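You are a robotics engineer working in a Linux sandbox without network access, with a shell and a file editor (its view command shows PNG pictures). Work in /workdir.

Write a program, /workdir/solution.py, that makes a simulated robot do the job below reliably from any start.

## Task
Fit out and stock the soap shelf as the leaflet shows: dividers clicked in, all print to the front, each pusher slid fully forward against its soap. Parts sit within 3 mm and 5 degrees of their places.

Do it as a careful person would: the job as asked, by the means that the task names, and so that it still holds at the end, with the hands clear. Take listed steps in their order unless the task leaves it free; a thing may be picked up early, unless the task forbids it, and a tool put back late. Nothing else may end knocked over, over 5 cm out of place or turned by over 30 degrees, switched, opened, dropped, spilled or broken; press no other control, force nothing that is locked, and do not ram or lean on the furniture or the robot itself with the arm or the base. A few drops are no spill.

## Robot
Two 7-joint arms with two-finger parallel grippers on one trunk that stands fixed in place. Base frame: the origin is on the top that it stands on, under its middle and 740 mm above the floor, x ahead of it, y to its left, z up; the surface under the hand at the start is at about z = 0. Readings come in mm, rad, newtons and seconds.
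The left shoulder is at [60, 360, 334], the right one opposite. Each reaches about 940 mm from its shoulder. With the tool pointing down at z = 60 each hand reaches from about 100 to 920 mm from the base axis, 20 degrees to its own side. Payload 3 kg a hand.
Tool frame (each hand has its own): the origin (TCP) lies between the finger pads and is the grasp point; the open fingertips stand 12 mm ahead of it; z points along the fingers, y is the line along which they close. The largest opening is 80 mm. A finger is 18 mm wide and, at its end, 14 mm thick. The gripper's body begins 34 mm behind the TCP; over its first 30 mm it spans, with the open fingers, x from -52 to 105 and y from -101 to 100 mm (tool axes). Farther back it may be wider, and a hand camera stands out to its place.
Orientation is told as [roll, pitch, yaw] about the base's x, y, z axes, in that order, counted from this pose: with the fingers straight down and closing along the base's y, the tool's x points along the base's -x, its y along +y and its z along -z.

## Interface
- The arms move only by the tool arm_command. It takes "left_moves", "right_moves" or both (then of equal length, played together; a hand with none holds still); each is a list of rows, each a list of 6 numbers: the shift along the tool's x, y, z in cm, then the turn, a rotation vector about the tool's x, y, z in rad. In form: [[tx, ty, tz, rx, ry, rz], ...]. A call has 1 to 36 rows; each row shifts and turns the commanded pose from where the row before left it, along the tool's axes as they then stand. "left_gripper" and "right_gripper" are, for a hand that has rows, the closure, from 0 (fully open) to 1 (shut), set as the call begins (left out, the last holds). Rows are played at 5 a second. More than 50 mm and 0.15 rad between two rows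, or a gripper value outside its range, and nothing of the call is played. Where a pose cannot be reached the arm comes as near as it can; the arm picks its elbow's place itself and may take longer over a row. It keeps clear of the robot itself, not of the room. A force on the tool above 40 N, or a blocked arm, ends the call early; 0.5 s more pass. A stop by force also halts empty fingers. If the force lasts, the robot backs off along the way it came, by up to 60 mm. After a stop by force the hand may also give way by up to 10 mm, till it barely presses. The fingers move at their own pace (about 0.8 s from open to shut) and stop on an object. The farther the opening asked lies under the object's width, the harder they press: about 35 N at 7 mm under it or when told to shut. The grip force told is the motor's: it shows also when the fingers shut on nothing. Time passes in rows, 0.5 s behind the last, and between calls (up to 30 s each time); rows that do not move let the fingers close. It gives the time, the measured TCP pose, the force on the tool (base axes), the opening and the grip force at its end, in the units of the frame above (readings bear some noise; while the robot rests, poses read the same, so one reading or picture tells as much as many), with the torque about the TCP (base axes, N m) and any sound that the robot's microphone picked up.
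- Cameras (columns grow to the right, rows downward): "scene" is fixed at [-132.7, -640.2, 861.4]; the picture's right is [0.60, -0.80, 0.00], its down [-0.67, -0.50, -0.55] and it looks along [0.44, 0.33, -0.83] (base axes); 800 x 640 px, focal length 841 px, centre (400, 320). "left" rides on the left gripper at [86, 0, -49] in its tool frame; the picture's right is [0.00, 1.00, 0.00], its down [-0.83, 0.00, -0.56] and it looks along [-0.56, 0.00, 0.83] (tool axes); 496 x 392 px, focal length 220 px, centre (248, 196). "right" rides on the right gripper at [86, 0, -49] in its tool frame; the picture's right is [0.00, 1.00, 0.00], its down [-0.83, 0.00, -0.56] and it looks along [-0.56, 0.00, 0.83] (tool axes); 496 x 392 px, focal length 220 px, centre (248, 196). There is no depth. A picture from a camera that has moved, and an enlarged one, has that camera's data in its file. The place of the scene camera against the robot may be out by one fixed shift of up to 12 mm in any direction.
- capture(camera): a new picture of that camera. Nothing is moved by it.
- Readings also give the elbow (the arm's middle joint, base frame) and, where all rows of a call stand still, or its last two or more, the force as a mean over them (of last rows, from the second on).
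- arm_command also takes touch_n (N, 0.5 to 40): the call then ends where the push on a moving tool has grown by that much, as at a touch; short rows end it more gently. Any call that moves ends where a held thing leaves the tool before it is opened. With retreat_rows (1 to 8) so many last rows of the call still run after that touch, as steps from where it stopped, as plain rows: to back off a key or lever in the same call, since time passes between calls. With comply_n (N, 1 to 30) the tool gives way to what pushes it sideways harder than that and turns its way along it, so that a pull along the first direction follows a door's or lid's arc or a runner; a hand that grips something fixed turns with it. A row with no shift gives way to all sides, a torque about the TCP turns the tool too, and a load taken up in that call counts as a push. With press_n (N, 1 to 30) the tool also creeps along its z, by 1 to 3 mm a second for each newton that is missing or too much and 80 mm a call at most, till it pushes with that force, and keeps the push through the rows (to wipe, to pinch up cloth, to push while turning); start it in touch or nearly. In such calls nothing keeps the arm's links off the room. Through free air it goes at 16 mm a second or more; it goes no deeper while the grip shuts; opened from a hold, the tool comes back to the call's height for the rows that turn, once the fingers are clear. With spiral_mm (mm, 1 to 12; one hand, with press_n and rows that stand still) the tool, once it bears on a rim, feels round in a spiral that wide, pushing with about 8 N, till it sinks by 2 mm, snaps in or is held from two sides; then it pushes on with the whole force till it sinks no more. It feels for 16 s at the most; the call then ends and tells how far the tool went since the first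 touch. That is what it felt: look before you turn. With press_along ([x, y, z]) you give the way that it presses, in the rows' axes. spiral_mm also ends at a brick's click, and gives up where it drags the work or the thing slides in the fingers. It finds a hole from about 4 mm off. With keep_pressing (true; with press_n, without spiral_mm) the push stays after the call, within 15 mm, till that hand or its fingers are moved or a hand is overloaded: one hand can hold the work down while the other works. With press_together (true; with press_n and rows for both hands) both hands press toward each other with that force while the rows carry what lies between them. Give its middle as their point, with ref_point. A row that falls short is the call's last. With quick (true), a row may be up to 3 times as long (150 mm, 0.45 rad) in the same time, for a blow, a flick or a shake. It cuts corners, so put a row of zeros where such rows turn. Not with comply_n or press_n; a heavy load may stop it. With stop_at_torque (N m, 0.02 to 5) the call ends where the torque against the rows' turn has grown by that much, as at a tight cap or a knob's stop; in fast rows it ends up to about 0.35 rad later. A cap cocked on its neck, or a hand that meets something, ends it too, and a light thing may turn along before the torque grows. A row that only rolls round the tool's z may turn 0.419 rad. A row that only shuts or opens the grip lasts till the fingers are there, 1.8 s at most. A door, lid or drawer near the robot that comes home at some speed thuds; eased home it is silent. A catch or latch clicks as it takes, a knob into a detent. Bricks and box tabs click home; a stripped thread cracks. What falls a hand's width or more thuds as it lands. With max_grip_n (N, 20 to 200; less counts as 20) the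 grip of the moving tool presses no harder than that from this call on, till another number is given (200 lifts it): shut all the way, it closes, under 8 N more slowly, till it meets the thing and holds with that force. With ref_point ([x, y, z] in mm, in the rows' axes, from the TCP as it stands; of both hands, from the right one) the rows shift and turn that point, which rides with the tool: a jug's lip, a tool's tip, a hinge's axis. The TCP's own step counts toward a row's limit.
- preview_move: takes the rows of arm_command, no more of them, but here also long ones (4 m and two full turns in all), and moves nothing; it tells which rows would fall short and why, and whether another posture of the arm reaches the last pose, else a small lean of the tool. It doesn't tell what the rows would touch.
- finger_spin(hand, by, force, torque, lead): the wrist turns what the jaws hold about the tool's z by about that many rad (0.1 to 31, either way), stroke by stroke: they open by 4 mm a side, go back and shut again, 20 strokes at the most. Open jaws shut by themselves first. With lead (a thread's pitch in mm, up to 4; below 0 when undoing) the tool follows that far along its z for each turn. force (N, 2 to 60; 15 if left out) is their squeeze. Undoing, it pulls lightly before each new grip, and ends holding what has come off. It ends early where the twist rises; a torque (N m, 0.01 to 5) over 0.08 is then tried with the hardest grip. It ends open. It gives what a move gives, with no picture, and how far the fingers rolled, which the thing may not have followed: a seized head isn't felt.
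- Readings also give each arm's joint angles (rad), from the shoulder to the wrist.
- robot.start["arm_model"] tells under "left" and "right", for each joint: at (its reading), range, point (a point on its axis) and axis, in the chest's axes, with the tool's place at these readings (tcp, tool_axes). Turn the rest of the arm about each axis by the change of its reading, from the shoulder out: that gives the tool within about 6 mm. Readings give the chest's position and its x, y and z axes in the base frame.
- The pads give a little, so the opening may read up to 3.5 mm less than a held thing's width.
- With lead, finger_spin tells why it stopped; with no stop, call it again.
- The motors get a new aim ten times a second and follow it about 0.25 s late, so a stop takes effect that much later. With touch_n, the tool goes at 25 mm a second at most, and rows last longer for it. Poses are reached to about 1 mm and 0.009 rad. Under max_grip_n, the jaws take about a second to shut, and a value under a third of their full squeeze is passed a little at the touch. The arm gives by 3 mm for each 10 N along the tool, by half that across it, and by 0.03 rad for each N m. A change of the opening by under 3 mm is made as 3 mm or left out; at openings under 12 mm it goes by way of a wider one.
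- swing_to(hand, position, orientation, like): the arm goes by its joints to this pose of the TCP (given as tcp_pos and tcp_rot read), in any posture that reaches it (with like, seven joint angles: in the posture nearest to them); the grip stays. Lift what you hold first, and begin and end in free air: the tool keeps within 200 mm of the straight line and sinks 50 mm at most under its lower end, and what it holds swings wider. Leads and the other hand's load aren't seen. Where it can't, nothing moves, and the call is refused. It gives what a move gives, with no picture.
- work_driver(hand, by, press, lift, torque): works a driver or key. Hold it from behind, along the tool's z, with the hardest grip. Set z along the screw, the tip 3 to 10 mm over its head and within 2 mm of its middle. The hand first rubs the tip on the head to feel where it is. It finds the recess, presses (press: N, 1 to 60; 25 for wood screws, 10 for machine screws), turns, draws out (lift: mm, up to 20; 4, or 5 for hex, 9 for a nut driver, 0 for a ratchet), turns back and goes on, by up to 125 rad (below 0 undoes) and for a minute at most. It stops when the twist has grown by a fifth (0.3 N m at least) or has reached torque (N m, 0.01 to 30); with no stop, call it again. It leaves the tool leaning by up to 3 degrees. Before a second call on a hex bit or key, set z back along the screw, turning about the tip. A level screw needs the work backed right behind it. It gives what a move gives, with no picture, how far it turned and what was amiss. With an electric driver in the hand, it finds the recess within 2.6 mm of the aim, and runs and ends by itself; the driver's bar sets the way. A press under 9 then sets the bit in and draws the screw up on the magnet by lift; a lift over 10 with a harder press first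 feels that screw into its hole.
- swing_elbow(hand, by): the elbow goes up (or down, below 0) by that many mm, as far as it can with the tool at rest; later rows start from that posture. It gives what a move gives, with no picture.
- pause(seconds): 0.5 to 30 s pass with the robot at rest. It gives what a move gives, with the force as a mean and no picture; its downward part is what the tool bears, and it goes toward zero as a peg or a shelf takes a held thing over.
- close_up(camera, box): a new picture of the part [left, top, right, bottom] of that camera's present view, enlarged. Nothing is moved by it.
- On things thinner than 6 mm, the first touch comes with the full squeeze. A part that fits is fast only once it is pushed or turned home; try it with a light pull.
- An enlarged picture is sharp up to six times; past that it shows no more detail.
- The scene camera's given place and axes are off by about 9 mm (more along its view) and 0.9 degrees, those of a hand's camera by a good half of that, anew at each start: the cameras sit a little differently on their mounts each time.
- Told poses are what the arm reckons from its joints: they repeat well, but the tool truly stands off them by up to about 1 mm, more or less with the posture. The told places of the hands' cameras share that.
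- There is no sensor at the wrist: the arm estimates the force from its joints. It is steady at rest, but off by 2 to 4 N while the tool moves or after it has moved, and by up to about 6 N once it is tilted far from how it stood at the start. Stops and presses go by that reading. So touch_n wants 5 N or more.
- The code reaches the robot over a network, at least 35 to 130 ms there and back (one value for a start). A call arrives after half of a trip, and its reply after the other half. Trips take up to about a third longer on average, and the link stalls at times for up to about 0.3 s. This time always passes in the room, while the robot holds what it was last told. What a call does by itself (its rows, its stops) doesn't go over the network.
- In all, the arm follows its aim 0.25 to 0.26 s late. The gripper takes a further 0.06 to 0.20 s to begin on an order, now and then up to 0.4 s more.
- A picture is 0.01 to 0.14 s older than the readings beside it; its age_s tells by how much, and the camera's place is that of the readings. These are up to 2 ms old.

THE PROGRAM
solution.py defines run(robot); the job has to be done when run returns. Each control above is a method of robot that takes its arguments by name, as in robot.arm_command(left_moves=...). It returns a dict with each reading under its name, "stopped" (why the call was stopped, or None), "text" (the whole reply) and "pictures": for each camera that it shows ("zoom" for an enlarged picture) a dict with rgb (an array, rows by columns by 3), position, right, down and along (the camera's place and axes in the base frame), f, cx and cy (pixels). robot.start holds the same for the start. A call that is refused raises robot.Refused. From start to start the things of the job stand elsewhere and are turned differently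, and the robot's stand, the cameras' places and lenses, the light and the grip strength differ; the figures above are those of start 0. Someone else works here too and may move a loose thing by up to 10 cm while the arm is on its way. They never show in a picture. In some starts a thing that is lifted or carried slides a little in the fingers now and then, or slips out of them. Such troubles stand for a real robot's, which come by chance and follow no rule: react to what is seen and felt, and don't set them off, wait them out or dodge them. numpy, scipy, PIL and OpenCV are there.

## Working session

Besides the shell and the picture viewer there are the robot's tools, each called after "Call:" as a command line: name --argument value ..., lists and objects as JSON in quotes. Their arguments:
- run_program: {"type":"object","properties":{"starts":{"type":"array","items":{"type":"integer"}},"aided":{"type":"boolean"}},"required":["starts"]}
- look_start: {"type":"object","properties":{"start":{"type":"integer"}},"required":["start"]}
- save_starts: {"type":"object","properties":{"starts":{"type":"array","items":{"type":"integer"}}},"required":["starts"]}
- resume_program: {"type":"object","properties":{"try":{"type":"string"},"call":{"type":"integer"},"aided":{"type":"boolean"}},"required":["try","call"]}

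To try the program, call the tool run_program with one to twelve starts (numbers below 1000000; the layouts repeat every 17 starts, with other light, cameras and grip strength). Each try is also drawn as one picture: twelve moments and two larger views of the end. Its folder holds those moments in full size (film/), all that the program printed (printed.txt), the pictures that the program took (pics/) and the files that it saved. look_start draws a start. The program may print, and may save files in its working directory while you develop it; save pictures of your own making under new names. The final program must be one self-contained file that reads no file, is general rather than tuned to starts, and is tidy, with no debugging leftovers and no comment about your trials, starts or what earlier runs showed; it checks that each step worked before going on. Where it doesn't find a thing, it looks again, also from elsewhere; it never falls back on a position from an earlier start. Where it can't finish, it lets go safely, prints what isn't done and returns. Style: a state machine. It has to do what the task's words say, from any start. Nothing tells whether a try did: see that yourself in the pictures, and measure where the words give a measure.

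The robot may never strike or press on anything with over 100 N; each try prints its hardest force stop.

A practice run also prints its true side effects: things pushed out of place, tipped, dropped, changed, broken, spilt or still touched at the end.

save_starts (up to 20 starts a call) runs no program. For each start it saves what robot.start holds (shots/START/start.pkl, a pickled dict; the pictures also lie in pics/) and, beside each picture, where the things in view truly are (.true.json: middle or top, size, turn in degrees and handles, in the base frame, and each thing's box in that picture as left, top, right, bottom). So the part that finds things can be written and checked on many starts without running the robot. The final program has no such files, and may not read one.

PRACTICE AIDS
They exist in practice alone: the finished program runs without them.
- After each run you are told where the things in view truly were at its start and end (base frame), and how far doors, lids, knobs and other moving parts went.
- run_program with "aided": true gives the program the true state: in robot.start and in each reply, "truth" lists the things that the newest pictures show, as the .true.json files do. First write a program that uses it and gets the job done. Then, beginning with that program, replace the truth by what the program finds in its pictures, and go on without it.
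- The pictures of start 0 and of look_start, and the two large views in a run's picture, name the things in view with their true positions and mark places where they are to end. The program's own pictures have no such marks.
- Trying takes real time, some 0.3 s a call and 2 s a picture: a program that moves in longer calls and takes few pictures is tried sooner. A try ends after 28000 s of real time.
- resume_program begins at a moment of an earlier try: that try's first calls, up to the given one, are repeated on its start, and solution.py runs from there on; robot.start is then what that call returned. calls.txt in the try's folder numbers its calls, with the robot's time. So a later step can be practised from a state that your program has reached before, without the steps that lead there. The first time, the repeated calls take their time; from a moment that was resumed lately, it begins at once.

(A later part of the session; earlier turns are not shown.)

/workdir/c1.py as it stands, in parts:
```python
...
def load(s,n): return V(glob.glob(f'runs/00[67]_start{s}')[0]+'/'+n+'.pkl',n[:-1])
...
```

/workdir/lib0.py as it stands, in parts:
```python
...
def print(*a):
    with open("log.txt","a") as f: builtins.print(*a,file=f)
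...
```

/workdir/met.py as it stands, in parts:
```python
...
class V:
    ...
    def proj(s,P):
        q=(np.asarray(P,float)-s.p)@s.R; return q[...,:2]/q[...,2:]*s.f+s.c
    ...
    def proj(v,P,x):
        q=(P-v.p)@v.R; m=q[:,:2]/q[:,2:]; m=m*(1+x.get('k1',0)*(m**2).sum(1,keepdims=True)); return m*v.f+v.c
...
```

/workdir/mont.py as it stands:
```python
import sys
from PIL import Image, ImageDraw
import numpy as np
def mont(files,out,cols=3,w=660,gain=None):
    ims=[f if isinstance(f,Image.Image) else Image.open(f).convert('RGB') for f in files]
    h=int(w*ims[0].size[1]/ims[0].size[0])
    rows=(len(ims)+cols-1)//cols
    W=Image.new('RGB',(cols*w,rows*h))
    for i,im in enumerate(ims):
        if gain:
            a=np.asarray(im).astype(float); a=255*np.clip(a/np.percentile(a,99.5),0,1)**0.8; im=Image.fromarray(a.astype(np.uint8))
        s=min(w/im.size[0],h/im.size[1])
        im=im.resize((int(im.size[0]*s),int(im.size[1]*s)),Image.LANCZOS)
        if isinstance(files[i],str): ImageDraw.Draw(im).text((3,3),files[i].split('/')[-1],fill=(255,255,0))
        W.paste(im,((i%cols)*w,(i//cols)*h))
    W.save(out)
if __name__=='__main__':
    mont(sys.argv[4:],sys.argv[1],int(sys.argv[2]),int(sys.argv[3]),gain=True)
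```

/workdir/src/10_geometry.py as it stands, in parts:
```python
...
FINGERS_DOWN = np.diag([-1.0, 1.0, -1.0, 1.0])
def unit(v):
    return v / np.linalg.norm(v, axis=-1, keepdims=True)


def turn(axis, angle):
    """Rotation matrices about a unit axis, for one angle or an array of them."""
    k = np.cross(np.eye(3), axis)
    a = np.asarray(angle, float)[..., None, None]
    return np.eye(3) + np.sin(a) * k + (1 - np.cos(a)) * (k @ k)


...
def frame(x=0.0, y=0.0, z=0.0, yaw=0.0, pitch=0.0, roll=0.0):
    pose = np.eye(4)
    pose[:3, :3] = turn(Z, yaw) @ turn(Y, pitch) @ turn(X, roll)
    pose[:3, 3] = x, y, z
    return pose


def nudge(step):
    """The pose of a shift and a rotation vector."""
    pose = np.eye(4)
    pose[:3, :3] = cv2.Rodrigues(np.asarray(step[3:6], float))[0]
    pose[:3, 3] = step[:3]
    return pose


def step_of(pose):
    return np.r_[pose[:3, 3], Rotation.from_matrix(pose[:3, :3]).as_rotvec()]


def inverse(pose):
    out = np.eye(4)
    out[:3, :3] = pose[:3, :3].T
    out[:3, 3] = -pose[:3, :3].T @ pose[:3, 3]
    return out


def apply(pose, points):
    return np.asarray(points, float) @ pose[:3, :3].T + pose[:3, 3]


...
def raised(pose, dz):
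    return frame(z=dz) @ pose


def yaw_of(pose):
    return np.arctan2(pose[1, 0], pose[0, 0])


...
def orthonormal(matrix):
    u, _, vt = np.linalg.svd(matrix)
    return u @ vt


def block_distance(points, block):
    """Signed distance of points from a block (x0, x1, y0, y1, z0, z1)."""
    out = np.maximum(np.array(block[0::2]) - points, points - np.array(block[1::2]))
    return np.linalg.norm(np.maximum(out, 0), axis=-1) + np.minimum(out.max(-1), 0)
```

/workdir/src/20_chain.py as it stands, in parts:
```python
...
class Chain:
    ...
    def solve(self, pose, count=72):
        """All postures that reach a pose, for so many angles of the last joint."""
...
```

```bash
cd /workdir; cat > c4.py <<'EOF'
from met import *
import glob,json
import matplotlib; matplotlib.use('Agg'); import matplotlib.pyplot as plt
EOF
python3 c4.py 2>&1 | tail -1; python3 - <<'EOF'
from met import *
import glob,json
def chroma(rgb):
    a=np.log(cv2.GaussianBlur(rgb.astype(np.float32),(0,0),1.0)+6); return np.dstack([a[...,0]-a[...,1],a[...,2]-a[...,1],a.mean(2)])
H=np.zeros((700,700)); C=np.zeros((700,700,3))
for d in sorted(glob.glob('runs/00[67]_start*')):
    for n in ('left0','left1','right0'):
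        w=V(f'{d}/{n}.pkl'); c=chroma(w.rgb); g=np.mgrid[100:500:10,-600:600:10].reshape(2,-1).T; u=w.proj(np.c_[g,0*g[:,0]]).astype(int); u=u[(u[:,0]>0)&(u[:,0]<495)&(u[:,1]>0)&(u[:,1]<260)]
        tab=np.median(c[u[:,1],u[:,0]],0)
        for q in range(4):
            v=V(f'{d}/{n}_{q}.pkl'); c=chroma(v.rgb)-tab+[.08,-.2,0]
            yy,xx=np.mgrid[:392,:496]; r=np.dstack([(xx-v.c[0])/v.f,(yy-v.c[1])/v.f,xx*0+1])@v.R.T; P=v.p+r*(-v.p[2]/r[...,2:]); m=(abs(P[...,1])<660)&(P[...,0]>-50)&(P[...,0]<750)
            gx=cv2.Sobel(c,-1,1,0); gy=cv2.Sobel(c,-1,0,1); m&=np.sqrt((gx**2+gy**2).sum(2))<0.5
            i=np.clip((c[m][:,:2]*200+[250,450]).astype(int),0,699); np.add.at(H,(i[:,1],i[:,0]),1); np.add.at(C,(i[:,1],i[:,0]),v.rgb[m])
a=C/np.maximum(H,1)[...,None]; a=a/np.maximum(a.max(2,keepdims=True),1)*np.clip(np.log(H+1)/6,0,1)[...,None]*255
im=Image.fromarray(a.astype(np.uint8)).resize((1050,1050)); d=ImageDraw.Draw(im)
for k in np.arange(-2,2.1,.25):
    d.line([((250+k*200)*1.5,0),((250+k*200)*1.5,1050)],fill=(60,60,60)); d.text(((250+k*200)*1.5,0),str(k)); d.line([(0,(450+k*200)*1.5),(1050,(450+k*200)*1.5)],fill=(60,60,60)); d.text((0,(450+k*200)*1.5),str(k))
im.save('v/a.png')
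EOF
```

```text
ModuleNotFoundError: No module named 'matplotlib'
```

View /workdir/v/a.png

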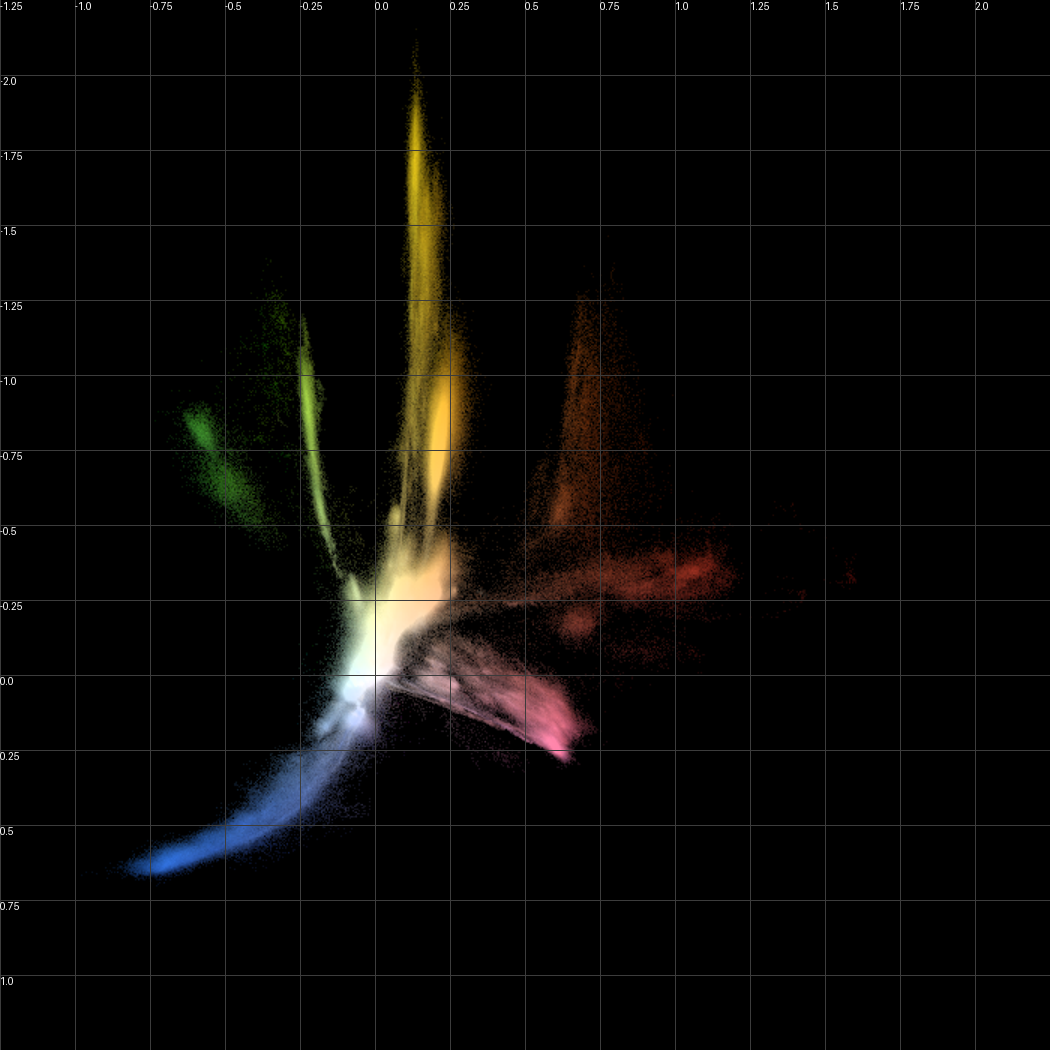

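```bash
cd /workdir; python3 - <<'EOF'
s=open('src/10_geometry.py').read()
i=s.index('def block_distance')
s=s[:i]+'''def ramp(value, nothing, full):
    return np.clip((value - nothing) / (full - nothing), 0, 1)


class Solids:
    """Blocks (x0, x1, y0, y1, z0, z1), each given with the pose of its frame."""

    def __init__(self, posed_blocks):
        poses = np.array([inverse(pose) for pose, _ in posed_blocks], np.float32)
        blocks = np.array([block for _, block in posed_blocks], np.float32)
        self.rot = poses[:, :3, :3].reshape(-1, 3).T
        self.shift = (poses[:, :3, 3] - (blocks[:, 0::2] + blocks[:, 1::2]) / 2)
        self.half = (blocks[:, 1::2] - blocks[:, 0::2]) / 2

    def local(self, points):
        flat = np.asarray(points, np.float32) @ self.rot
        return flat.reshape(*flat.shape[:-1], -1, 3) + self.shift

    def distance(self, points):
        """Signed distance of each point from the nearest block."""
        x, y, z = np.moveaxis(abs(self.local(points)) - self.half, -1, 0)
        outside = np.maximum(x, 0) ** 2 + np.maximum(y, 0) ** 2 + np.maximum(z, 0) ** 2
        return (np.sqrt(outside) + np.minimum(np.maximum(np.maximum(x, y), z), 0)).min(-1)

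    def hide(self, points, eye):
        """Which of the points cannot be seen from the eye."""
        start = self.local(points)
        ray = self.local(eye) - start
        ray[abs(ray) < 1e-6] = 1e-6
        a, b = (0.3 - self.half - start) / ray, (self.half - 0.3 - start) / ray
        enter, leave = np.minimum(a, b).max(-1), np.maximum(a, b).min(-1)
        return ((leave > np.maximum(enter, 0)) & (enter < 1)).any(-1)

'''
open('src/10_geometry.py','w').write(s)
EOF
cat > src/30_shapes.py <<'EOF'

# ------------------------------------------------------------------------ the things of the job

FLAVOURS = ('rose', 'lemon', 'ocean')
LANE_Y = {'rose': 66.0, 'lemon': 0.0, 'ocean': -66.0}
DIVIDER_Y = (99.0, 33.0, -33.0, -99.0)
STOP_X, TICKET_X, SIGN_X = -77.3, -116.1, 83.0
LANE_FRONT = -72.0                 # where the first box of a lane stands against the rail
PUSHER_HOME = 50.0                 # the face of a pusher that is drawn back
STORED_Z, SEAT_Z = 4.0, 12.0       # the foot of a part in its holder, and in the shelf
RUNNER_Z, STRIP_Z, RAIL_Z = 17.0, 23.0, 27.0


def outline(x0, x1, y0, y1, z):
    corners = [(x0, y0, z), (x1, y0, z), (x1, y1, z), (x0, y1, z)]
    return list(zip(corners, corners[1:] + corners[:1]))


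def opening(x, y, length, width, z):
    return outline(x - length / 2, x + length / 2, y - width / 2, y + width / 2, z)


def block_edges(x0, x1, y0, y1, z0, z1):
    posts = [((x, y, z0), (x, y, z1)) for x in (x0, x1) for y in (y0, y1)]
    return outline(x0, x1, y0, y1, z0) + outline(x0, x1, y0, y1, z1) + posts


class Shape:
    """Blocks that fill a thing, and points along the edges by which it is recognised."""

    def __init__(self, blocks, edges=None, spacing=2.0):
        self.blocks = blocks
        self.low = np.min(blocks, 0)[0::2].astype(float)
        self.high = np.max(blocks, 0)[1::2].astype(float)
        self.height = self.high[2]
        points, ways = [], []
        for a, b in np.array(edges or sum((block_edges(*b) for b in blocks), []), float):
            count = max(2, int(np.linalg.norm(b - a) / spacing))
            points.append(a + (b - a) * np.linspace(0, 1, count + 2)[1:-1, None])
            ways.append(np.tile(unit(b - a), (count, 1)))
        self.points, self.ways = np.concatenate(points), np.concatenate(ways)

    def balls(self):
        """Small balls (x, y, z, radius) that stand in for the thing while it is carried."""
        axes = [np.linspace(lo + 3, hi - 3, int((hi - lo) / 45) + 2) if hi - lo > 14 else [0.0]
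                for lo, hi in zip(self.low, self.high)]
        grid = np.array(list(itertools.product(*axes)))
        grid = grid[Solids([(np.eye(4), b) for b in self.blocks]).distance(grid) < 1]
        return np.c_[grid, np.full(len(grid), 4.0)]


def shelf_shape():
    blocks = [(-94, -72, -112, 112, 0, RAIL_Z), (72, 94, -112, 112, 0, RAIL_Z),
              (-125, -108, -112, 112, 0, STRIP_Z), (-125, 94, -112, 112, 0, SEAT_Z)]
    edges = sum((outline(*b[:4], b[5]) for b in blocks[:3]), [])
    edges += opening(SIGN_X, 0, 4.45, 45.2, RAIL_Z)
    for x, y in itertools.product((-83, 83), DIVIDER_Y):
        edges += opening(x, y, 14.9, 12.8, RAIL_Z)
    for y in LANE_Y.values():
        edges += opening(STOP_X, y, 4.45, 45.2, RAIL_Z) + opening(TICKET_X, y, 4.15, 53.6, STRIP_Z)
    return Shape(blocks, edges, 2.5)


def divider_shape():
    pegs = [(x - 7, x + 7, -6, 6, 0, 19) for x in (-83, 83)]
    edges = outline(-82, 82, -1.5, 1.5, 52)[0::2] + sum((block_edges(*p) for p in pegs), [])
    edges += [((x, y, 19), (x, y, 44)) for x in (-90, 90) for y in (-1.5, 1.5)]
    return Shape([(-90, 90, -1.5, 1.5, 15, 52), (-72, 72, -1.5, 1.5, 2, 16)] + pegs, edges, 1.5)


def sign_shape():
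    stem, bar = (-1.5, 1.5, -22, 22, 0, 103), (-1.5, 1.5, -100, 100, 103, 155)
    return Shape([stem, bar])


SHELF = shelf_shape()
DIVIDER = divider_shape()
SIGN = sign_shape()
STOP = Shape([(-1.5, 1.5, -22, 22, 0, 46)], spacing=1.0)
TICKET = Shape([(-1.5, 1.5, -26, 26, 0, 33)], spacing=1.0)
BOX = Shape([(-16, 16, -29, 29, 0, 88)])
PUSHER = Shape([(0, 4, -21.5, 21.5, 0, 62), (4, 18, -6, 6, 0, 60)])
HOLDER = Shape([(-115, 115, -36, 36, 0, 16)])
RACK = Shape([(-95, -72, -70, 70, 0, 12), (72, 95, -70, 70, 0, 12)])
STAND = Shape([(-30, 30, -50, 50, 0, 30)])
LEAFLET = Shape([(0, 4, -210, 210, 0, 297)], spacing=6.0)
LEAFLET_LEAN = np.radians(27)


class Thing:
    def __init__(self, name, shape, paint, pose):
        self.name, self.shape, self.paint, self.pose = name, shape, paint, pose

    def blocks(self):
        return [(self.pose, block) for block in self.shape.blocks]

EOF
cat > src/40_vision.py <<'EOF'

# ------------------------------------------------------------------------------------ vision

TABLE_TINT = np.array([0.08, -0.2, 0.0], np.float32)
PAINTS = {   # from log(red / green), log(blue / green) and log brightness against the table
    'green': lambda u, v, l: ramp(u, -0.08, -0.16) * ramp(u, -0.5, -0.4) * ramp(v, -0.3, -0.45),
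    'lemon': lambda u, v, l: ramp(v, -0.55, -0.85) * ramp(u, -0.03, 0.04) * ramp(u, 0.36, 0.28),
    'rose': lambda u, v, l: ramp(u, 0.15, 0.3) * ramp(v, -0.15, -0.05),
    'ocean': lambda u, v, l: ramp(v - u, 0.42, 0.58),
    'orange': lambda u, v, l: ramp(u, 0.42, 0.55) * ramp(v, -0.42, -0.52),
    'red': lambda u, v, l: ramp(u, 0.4, 0.6) * ramp(v, -0.55, -0.45) * ramp(v, -0.08, -0.17),
    'white': lambda u, v, l: ramp(np.hypot(u + 0.02, v - 0.03), 0.2, 0.13) * ramp(l, -0.6, -0.4),
    'dark': lambda u, v, l: ramp(l, -0.4, -0.7) * ramp(v - u, -0.3, -0.15) * ramp(v - u, 0.6, 0.45),
}


def log_colours(rgb):
    a = np.log(cv2.GaussianBlur(rgb.astype(np.float32), (0, 0), 0.9) + 6)
    return np.dstack([a[..., 0] - a[..., 1], a[..., 2] - a[..., 1], a.mean(2)])


def sample(image, pixels):
    """Values of an image at an array of pixel positions."""
    flat = pixels.reshape(-1, 2).astype(np.float32)
    padded = np.resize(flat, (len(flat) // 4096 + 1, 4096, 2))
    values = cv2.remap(image, padded, None, cv2.INTER_LINEAR, borderMode=cv2.BORDER_REPLICATE)
    return values.reshape(-1, *image.shape[2:])[:len(flat)].reshape(
        pixels.shape[:-1] + image.shape[2:])


class Camera:
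    """What is learnt about one hand camera: its seat on the hand and how it renders the table."""

    def __init__(self):
        self.drawn = frame(86.0, 0.0, -49.0, pitch=-0.5975) @ frame(yaw=np.pi / 2)
        self.mount = self.drawn.copy()
        self.table = None


class View:
    """One picture of a hand camera, with the pose of the hand and what stood in its way."""

    def __init__(self, picture, camera, tool_position, hands):
        self.camera, self.rgb, self.hands = camera, picture['rgb'], hands
        axes = orthonormal(np.column_stack([picture['right'], picture['down'], picture['along']]))
        self.tool = np.eye(4)
        self.tool[:3, :3], self.tool[:3, 3] = axes @ camera.drawn[:3, :3].T, tool_position
        self.f = picture['f']
        self.centre = np.array([picture['cx'], picture['cy']]) - 0.5
        self.size = np.array(self.rgb.shape[1::-1])
        self.cache = {}

    @property
    def pose(self):
        return self.tool @ self.camera.mount

    def project(self, points):
        """Pixels of points, and whether they lie within the picture."""
        local = apply(inverse(self.pose), points)
        depth = np.maximum(local[..., 2:], 1e-3)
        pixels = local[..., :2] / depth * self.f + self.centre
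        return pixels, ((pixels > 3) & (pixels < self.size - 4) & (depth > 15)).all(-1)

    def sees(self, points, blocks=()):
        pixels, inside = self.project(points)
        inside[inside] = ~Solids(self.hands + list(blocks)).hide(points[inside], self.pose[:3, 3])
        return pixels, inside

    def cue(self, name):
        """A picture of how much each pixel looks like a paint, or one derived from the colours."""
        if name not in self.cache:
            self.cache[name] = self.make_cue(name)
        return self.cache[name]

    def make_cue(self, name):
        if name == 'soft':
            return np.sqrt(cv2.GaussianBlur(self.rgb.astype(np.float32), (0, 0), 0.7) + 4)
        if name == 'tint':
            return log_colours(self.rgb) - self.camera.table + TABLE_TINT
        if name == 'open':
            v, u = np.mgrid[:self.size[1]:8, :self.size[0]:8]
            rays = np.dstack([(np.dstack([u, v]) - self.centre) / self.f, np.ones(u.shape)])
            hidden = Solids(self.hands).hide(apply(self.pose, rays * 300), self.pose[:3, 3])
            hidden = cv2.resize(np.float32(hidden), tuple(map(int, self.size)))
            return np.float32(cv2.dilate(hidden, np.ones((9, 9))) == 0)
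        if name == 'ridge':
            light = np.ascontiguousarray(self.cue('tint')[..., 2])
            peak = cv2.morphologyEx(light, cv2.MORPH_TOPHAT, np.ones((7, 7)))
            return ramp(peak, 0.05, 0.2) * self.cue('white') * ramp(light, -0.1, 0.1)
        if name == 'plate':
            return np.maximum.reduce([self.cue(paint) for paint in FLAVOURS + ('dark',)])
        return np.float32(PAINTS[name](*np.moveaxis(self.cue('tint'), -1, 0)))

    def learn_table(self):
        """Take the table's colour from a wide view of it."""
        points = np.mgrid[100:500:10, -600:600:10, 0:1].reshape(3, -1).T.astype(float)
        pixels, seen = self.sees(points)
        self.camera.table = np.median(sample(log_colours(self.rgb), pixels[seen]), 0)


class Ground:
    """A grid over a part of the table, in which upright things are looked for."""

    def __init__(self, x0, x1, y0, y1, cell):
        self.cell = cell
        self.xy = np.moveaxis(np.mgrid[x0:x1:cell, y0:y1:cell], 0, -1).astype(float)

    def column(self, views, cue, heights):
        """How well each cell could carry a column of that look, judged by all the views."""
        layers = []
        for z in heights:
            points = np.dstack([self.xy, np.full(self.xy.shape[:2], z)])
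            total, count = np.zeros((2, *self.xy.shape[:2]), np.float32)
            for view in views:
                pixels, inside = view.project(points)
                clear = sample(view.cue('open'), pixels[inside])
                total[inside] += clear * sample(view.cue(cue), pixels[inside])
                count[inside] += clear
            layers.append(total / np.maximum(count, 1))
        return (np.min(layers, 0) + np.mean(layers, 0)) / 2

    def stencil(self, rectangles, yaw, rim):
        """Weights that reward a footprint and punish the rim around it."""
        reach = int((np.hypot(*abs(np.array(rectangles)).reshape(-1, 2, 2).max((0, 2))) + rim)
                    / self.cell) + 2
        xy = np.moveaxis(np.mgrid[-reach:reach + 1, -reach:reach + 1], 0, -1) * self.cell
        x, y = np.moveaxis(xy @ turn(Z, yaw)[:2, :2], -1, 0)
        out = np.min([np.maximum(np.maximum(x0 - x, x - x1), np.maximum(y0 - y, y - y1))
                      for x0, x1, y0, y1 in rectangles], 0)
        inner = ramp(out, self.cell / 2, -self.cell / 2)
        outer = ramp(out, rim / 3, rim / 2) * ramp(out, rim + self.cell, rim)
        return np.float32(inner / inner.sum() - outer / outer.sum())

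    def spots(self, column, rectangles, rim, yaws, count=1, spacing=30, allowed=None):
        """The places where a footprint fits best, as (score, pose)."""
        best, best_yaw = np.full(column.shape, -1.0), np.zeros(column.shape)
        for yaw in yaws:
            score = cv2.filter2D(column, -1, self.stencil(rectangles, yaw, rim),
                                 borderType=cv2.BORDER_CONSTANT)
            best_yaw[score > best] = yaw
            best = np.maximum(best, score)
        if allowed is not None:
            best[~allowed] = -1
        found = []
        for _ in range(count):
            cell = np.unravel_index(best.argmax(), best.shape)
            found.append((best[cell], frame(*self.xy[cell], 0, best_yaw[cell])))
            best[np.linalg.norm(self.xy - self.xy[cell], axis=-1) < spacing] = -1
        return found

    def clear_of(self, blocks, margin, z=20):
        points = np.dstack([self.xy, np.full(self.xy.shape[:2], z)])
        return Solids(blocks).distance(points) > margin


class Trace:
    """The edge points of a shape that one view can see, and the picture's edges across them."""

    def __init__(self, view, shape, pose, blocks, pivot):
        self.view = view
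        own = [(pose, block) for block in shape.blocks]
        pixels, seen = view.sees(apply(pose, shape.points), own + blocks)
        self.points, self.pixels = shape.points[seen], pixels[seen]
        seat = inverse(view.pose) @ pose
        local = apply(seat, self.points)
        slope = local[:, :2] / local[:, 2:]
        self.scale = view.f / local[:, 2]
        way = shape.ways[seen] @ seat[:3, :3].T
        self.along = unit(way[:, :2] - slope * way[:, 2:] + 1e-9)
        self.across = self.along[:, ::-1] * (-1, 1)
        pull = np.c_[self.across, -(self.across * slope).sum(1)] @ seat[:3, :3]
        pull *= self.scale[:, None]
        self.jacobian = np.c_[pull, np.cross(self.points - pivot, pull)]

    def profile(self, reach, step):
        """Offsets across the edges, in pixels, and the strength of the picture's edges there."""
        offsets = np.arange(-reach, reach + step / 2, step)
        lag = int(round(1 / step))
        wide = np.arange(-reach - 1, reach + 1 + step / 2, step)
        line = self.pixels[:, None] + wide[:, None] * self.across[:, None]
        values = sum(sample(self.view.cue('soft'), line + k * self.along[:, None])
                     for k in (-1.5, 0, 1.5)) / 3
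        return offsets, np.linalg.norm(values[:, 2 * lag:] - values[:, :-2 * lag], axis=2) / 2

    def nearest(self, reach):
        """Offset of the likeliest edge from each point, and whether there is one at all."""
        offsets, strength = self.profile(reach + 1, 0.5)
        middle = strength[:, 1:-1]
        peaks = middle * ((middle >= strength[:, 2:]) & (middle >= strength[:, :-2]))
        best = (np.sqrt(peaks) * np.exp(-(offsets[1:-1] / reach) ** 2)).argmax(1)
        a, b, c = (strength[np.arange(len(best)), best + k] for k in range(3))
        fine = np.clip((a - c) / np.minimum(2 * (a - 2 * b + c), -1e-6), -1, 1)
        return offsets[best + 1] + fine / 2, peaks[np.arange(len(best)), best] > 0.12


def robust_step(jacobian, error, spread, drift, floor=0.3):
    """The change that explains the errors best while the whole change stays within the spread."""
    step = np.zeros(len(spread))
    for _ in range(5):
        rest = error - jacobian @ step
        noise = max(floor, 1.5 * np.median(abs(rest)))
        weight = 1 / (1 + (rest / noise / 2) ** 2) ** 2 / (3 * noise) ** 2
        normal = jacobian.T @ (jacobian * weight[:, None]) + np.diag(1 / spread ** 2)
        step = np.linalg.solve(normal, jacobian.T @ (weight * error) - drift / spread ** 2)
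    return step


class Fit:
    """The pose near a guess at which a shape's edges lie on those of the pictures.

    The spread tells how far off the guess may be: three shifts and three turns in the shape's
    axes, about the pivot. Support is the share of visible edge points that found their edge.
    """

    def __init__(self, views, shape, guess, spread, blocks=(), pivot=(0, 0, 0)):
        self.views, self.shape, self.guess = views, shape, guess
        self.blocks, self.pivot = list(blocks), np.array(pivot, float)
        self.spread = np.maximum(np.array(spread, float), 1e-5)
        self.change, self.support, self.marks = np.zeros(6), 0.0, []
        if self.traces():
            self.search()
            for reach in (3, 2, 2):
                self.refine(reach)

    @property
    def pose(self):
        return self.guess @ frame(*self.pivot) @ nudge(self.change) @ frame(*-self.pivot)

    def traces(self):
        traces = [Trace(v, self.shape, self.pose, self.blocks, self.pivot) for v in self.views]
        traces = [t for t in traces if len(t.points)]
        return traces if sum(len(t.points) for t in traces) > 12 else []

    def search(self):
        random, width = np.random.default_rng(0), self.spread
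        for _ in range(4):
            traces = self.traces()
            if not traces:
                return
            jacobian = np.concatenate([t.jacobian for t in traces])
            swing = np.sqrt(((jacobian * width) ** 2).sum(1))
            if np.median(swing) < 1.5:
                return
            reach = int(min(1.5 * swing.max(), 150)) + 2
            strength = np.concatenate([t.profile(reach, 1)[1] for t in traces])
            keep = random.permutation(len(strength))[:500]
            worth = np.tanh(strength[keep] / 0.4)
            blur = max(1.0, np.median(swing) / 9)
            worth = ndimage.gaussian_filter1d(
                ndimage.maximum_filter1d(worth, 2 * int(blur / 2) + 1), blur / 2)
            tries = random.uniform(-1, 1, (3000, 6)) * width
            tries[0] = 0
            tries = np.clip(self.change + tries, -self.spread, self.spread) - self.change
            index = np.clip(np.rint(tries @ jacobian[keep].T) + reach, 0, 2 * reach).astype(int)
            self.change += tries[worth[np.arange(len(keep)), index].mean(1).argmax()]
            width = width * 0.35

    def refine(self, reach):
        traces = self.traces()
        found = [t.nearest(reach) for t in traces]
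        if sum(good.sum() for _, good in found) < 8:
            self.support = 0.0
            return
        self.marks = [(t.view, t.points[good], t.across[good],
                       t.pixels[good] + offset[good, None] * t.across[good])
                      for t, (offset, good) in zip(traces, found)]
        jacobian = np.concatenate([t.jacobian for t in traces])
        offset, good = (np.concatenate(part) for part in zip(*found))
        step = robust_step(jacobian[good], offset[good], self.spread / 2, self.change)
        self.change += step
        self.support = np.mean(good & (abs(offset - jacobian @ step) < 1.3))


def calibrate(camera, shelf, marks):
    """Settle the camera's seat and the shelf's pose on edge marks from several hand poses."""
    spread = np.array([4, 4, 4, 0.01, 0.01, 0.01, 30, 30, 0.3, 0.2])

    def errors(x):
        camera.mount = camera.drawn @ nudge(x[:6])
        pose = shelf @ frame(*x[6:])
        return np.concatenate([((pixels - view.project(apply(pose, points))[0]) * across).sum(1)
                               for view, points, across, pixels in marks])

    x = np.r_[step_of(inverse(camera.drawn) @ camera.mount), 0, 0, -shelf[2, 3], 0]
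    shelf, x[8] = raised(shelf, -shelf[2, 3]), 0
    for _ in range(3):
        error = errors(x)
        jacobian = np.column_stack([(error - errors(x + d)) / 1e-4 for d in np.eye(10) * 1e-4])
        x += robust_step(jacobian / 3, error / 3, spread, x, floor=0.6)
    return shelf @ frame(*x[6:]), np.median(abs(errors(x)))

EOF
cat > dev/off.py <<'EOF'
import pickle,time,json,glob,os
for _f in sorted(glob.glob('/workdir/src/*.py')): exec(compile(open(_f).read(),_f,'exec'))
from PIL import Image, ImageDraw
from mont import mont
np.set_printoptions(precision=2,suppress=True,linewidth=170)
LAY=json.load(open('/workdir/v/layouts.json'))
def _hand(pose,w):
    return [(pose,b) for b in [(-22,22,-102,102,-100,-34)]+[(-11,11,*sorted((s*(w/2-0.5),s*(w/2+15))),-12,13) for s in(1,-1)]+[(-13,13,*sorted((s*(w/2+3),s*(w/2+27))),-34,-10) for s in(1,-1)]]
def oldview(f,cams,side):
    d=pickle.load(open(f,'rb')); s=d['state']; hands=[]
    for h in('left','right'):
        T=np.eye(4); T[:3,:3]=Rotation.from_euler('xyz',s[h+'_tcp_rot']).as_matrix(); T=T@FINGERS_DOWN; T[:3,3]=s[h+'_tcp_pos']; hands+=_hand(T,s[h+'_gripper_width'])
    return View(d,cams[side],s[side+'_tcp_pos'],hands)
def oldsurvey(lay):
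    d=glob.glob('/workdir/runs/00[67]_start%d'%(17+lay))[0]; cams={'left':Camera(),'right':Camera()}
    for n in('left1','right0'): oldview(f'{d}/{n}.pkl',cams,n[:-1]).learn_table()
    return [oldview(f'{d}/{n}_{q}.pkl',cams,n[:-1]) for n in('left0','left1','right0') for q in range(4)],cams
def gray(a,s=1): return Image.fromarray(np.uint8(np.clip(a*255*s,0,255))).convert('RGB')
def draw(v,items,up=2,blocks=()):
    a=v.rgb.astype(float); a=255*np.clip(a/np.percentile(a,99.5),0,1)**0.7
    im=Image.fromarray(a.astype(np.uint8)).resize((a.shape[1]*up,a.shape[0]*up),Image.BICUBIC); d=ImageDraw.Draw(im)
    B=list(blocks)+[(p,b) for s,p in items for b in s.blocks]
    for s,p in items:
        px,ok=v.sees(apply(p,s.points),B)
        for u in (px[ok]+.5)*up-.5: d.rectangle([u[0]-.6,u[1]-.6,u[0]+.6,u[1]+.6],fill=(255,0,0) if s is not globals().get('SIGN') else (0,255,255))
    return im
EOF
cat > dev/t1.py <<'EOF'
from off import *
vs,cams=oldsurvey(0)
print(cams['left'].drawn)
g=Ground(-20,760,-720,720,3.)
t=time.time()
ims=[gray(g.column(vs,c,h)) for c,h in [('green',[23]),('orange',[35,55,75]),('rose',[8,40,82]),('lemon',[8,40,82]),('ocean',[8,40,82]),('red',[112,135,155]),('white',[0]),('ridge',[56]),('plate',[20,28,36])]]
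print(time.time()-t)
mont(ims,'/workdir/v/a.png',3,620)
EOF
cp mont.py dev/; cd dev; python3 t1.py
```

```text
[[  0.    -0.83  -0.56  86.  ]
 [  1.     0.     0.     0.  ]
 [  0.    -0.56   0.83 -49.  ]
 [  0.     0.     0.     1.  ]]
1.6502931118011475
```

View /workdir/v/a.png

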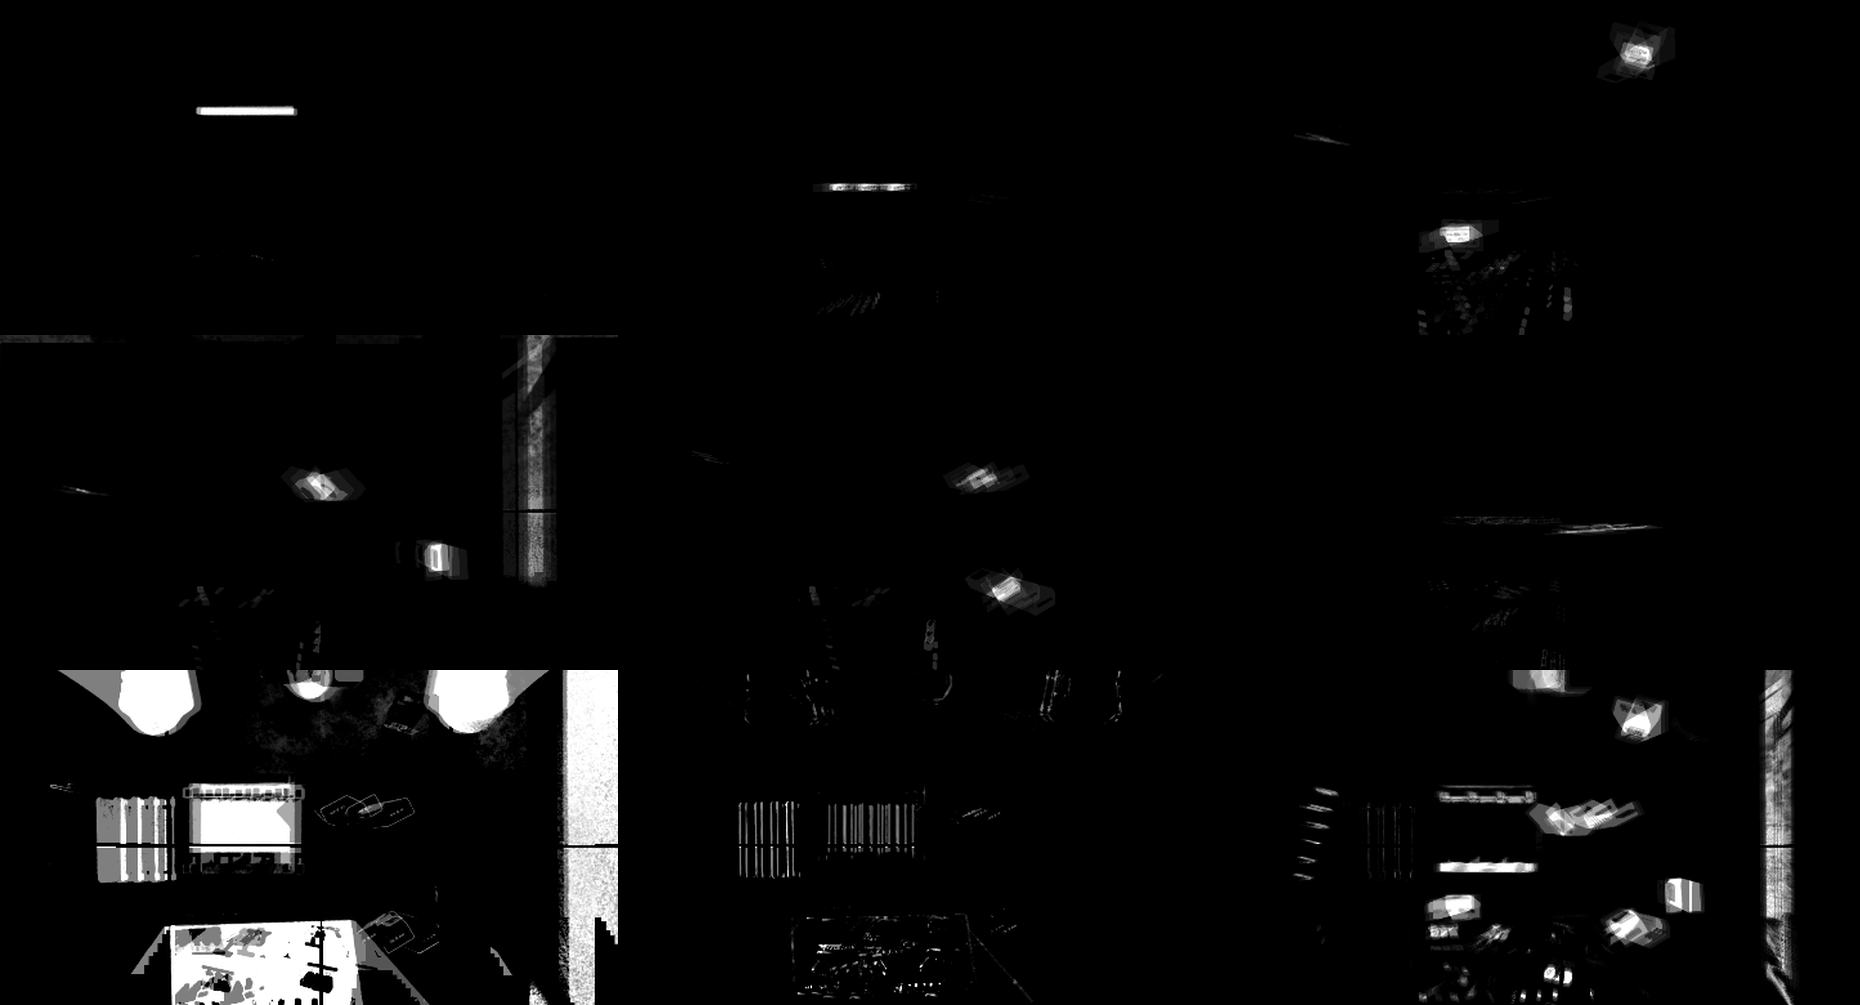

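```bash
cd /workdir; python3 - <<'EOF'
s=open('src/40_vision.py').read()
s=s.replace("""    'lemon': lambda u, v, l: ramp(v, -0.55, -0.85) * ramp(u, -0.03, 0.04) * ramp(u, 0.36, 0.28),
""","""    'lemon': lambda u, v, l: (ramp(v, -0.5, -0.8) * ramp(u, -0.03, 0.04)
                              * ramp(u + 0.085 * v, 0.15, 0.09)),
""")
s=s.replace("""        if name == 'plate':
""","""        if name.startswith('whole '):
            paint = self.cue(name[6:])
            closed = cv2.morphologyEx(paint, cv2.MORPH_CLOSE, np.ones((5, 5)))
            return np.maximum(closed, np.float32(ndimage.binary_fill_holes(closed > 0.4)))
        if name == 'plate':
""")
open('src/40_vision.py','w').write(s)
EOF
cat > dev/t2.py <<'EOF'
from off import *
import sys
def yaws(step,lo=-90,hi=90): return np.radians(np.arange(lo,hi,step))
ims=[]
for lay in range(17):
    vs,cams=oldsurvey(lay); t=time.time()
    g=Ground(0,720,-720,720,3.)
    sc,p=g.spots(g.column(vs,'green',[STRIP_Z]),[(-8,8,-112,112)],12,yaws(4))[0]
    shelf=p@frame(116.5)
    for side in cams:
        marks=[]
        for k in range(0,12,4):
            if vs[k].camera is cams[side]:
                f=Fit(vs[k:k+4],SHELF,shelf,[12,12,4,.01,.01,.06]); marks+=f.marks; sup=f.support
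        sh,res=calibrate(cams[side],shelf,marks)
        if side=='left': shelf=sh
        else:
            # align right to left estimate for the offline test
            v=vs[8]; cams[side].mount=inverse(v.tool)@shelf@inverse(sh)@v.pose
    print(lay,'shelf %.2f'%sc,shelf[:2,3],round(np.degrees(yaw_of(shelf)),1),round(sup,2),round(res,2),end=' ')
    allowed=g.clear_of([(shelf,b) for b in SHELF.blocks],20,10)&(g.xy[...,0]>380)
    sc,p=g.spots(g.column(vs,'whole white',[0]),[(0,20,-210,210)],24,yaws(3,-36,37),allowed=allowed)[0]
    f=Fit(vs,LEAFLET,p@frame(pitch=LEAFLET_LEAN),[10,30,10,0,.15,.04]); 
    print('leaf %.2f'%sc,p[:2,3],f.pose[:3,3],np.degrees(Rotation.from_matrix(f.pose[:3,:3]).as_euler('xyz')),round(f.support,2),'t %.1f'%(time.time()-t))
    if lay in(0,5,9): ims+=[draw(vs[k],[(SHELF,shelf),(LEAFLET,f.pose)],1) for k in(6,7,11)]
mont(ims,'/workdir/v/a.png',3,600)
EOF
cd dev; python3 t2.py
```

```text
Traceback (most recent call last):
  File "/workdir/dev/t2.py", line 14, in <module>
    f=Fit(vs[k:k+4],SHELF,shelf,[12,12,4,.01,.01,.06]); marks+=f.marks; sup=f.support
  File "/workdir/src/40_vision.py", line 225, in __init__
    if self.traces():
       ~~~~~~~~~~~^^
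  File "/workdir/src/40_vision.py", line 235, in traces
    traces = [Trace(v, self.shape, self.pose, self.blocks, self.pivot) for v in self.views]
              ~~~~~^^^^^^^^^^^^^^^^^^^^^^^^^^^^^^^^^^^^^^^^^^^^^^^^^^^
  File "/workdir/src/40_vision.py", line 167, in __init__
    pixels, seen = view.sees(apply(pose, shape.points), own + blocks)
                   ~~~~~~~~~^^^^^^^^^^^^^^^^^^^^^^^^^^^^^^^^^^^^^^^^^
  File "/workdir/src/40_vision.py", line 67, in sees
    inside[inside] = ~Solids(self.hands + list(blocks)).hide(points[inside], self.pose[:3, 3])
                      ~~~~~~~~~~~~~~~~~~~~~~~~~~~~~~~~~~~~~~^^^^^^^^^^^^^^^^^^^^^^^^^^^^^^^^^^
  File "/workdir/src/10_geometry.py", line 104, in hide
    start = self.local(points)
  File "/workdir/src/10_geometry.py", line 94, in local
    return flat.reshape(*flat.shape[:-1], -1, 3) + self.shift
           ~~~~~~~~~~~~^^^^^^^^^^^^^^^^^^^^^^^^^
ValueError: cannot reshape array of size 0 into shape (0,newaxis,3)
```

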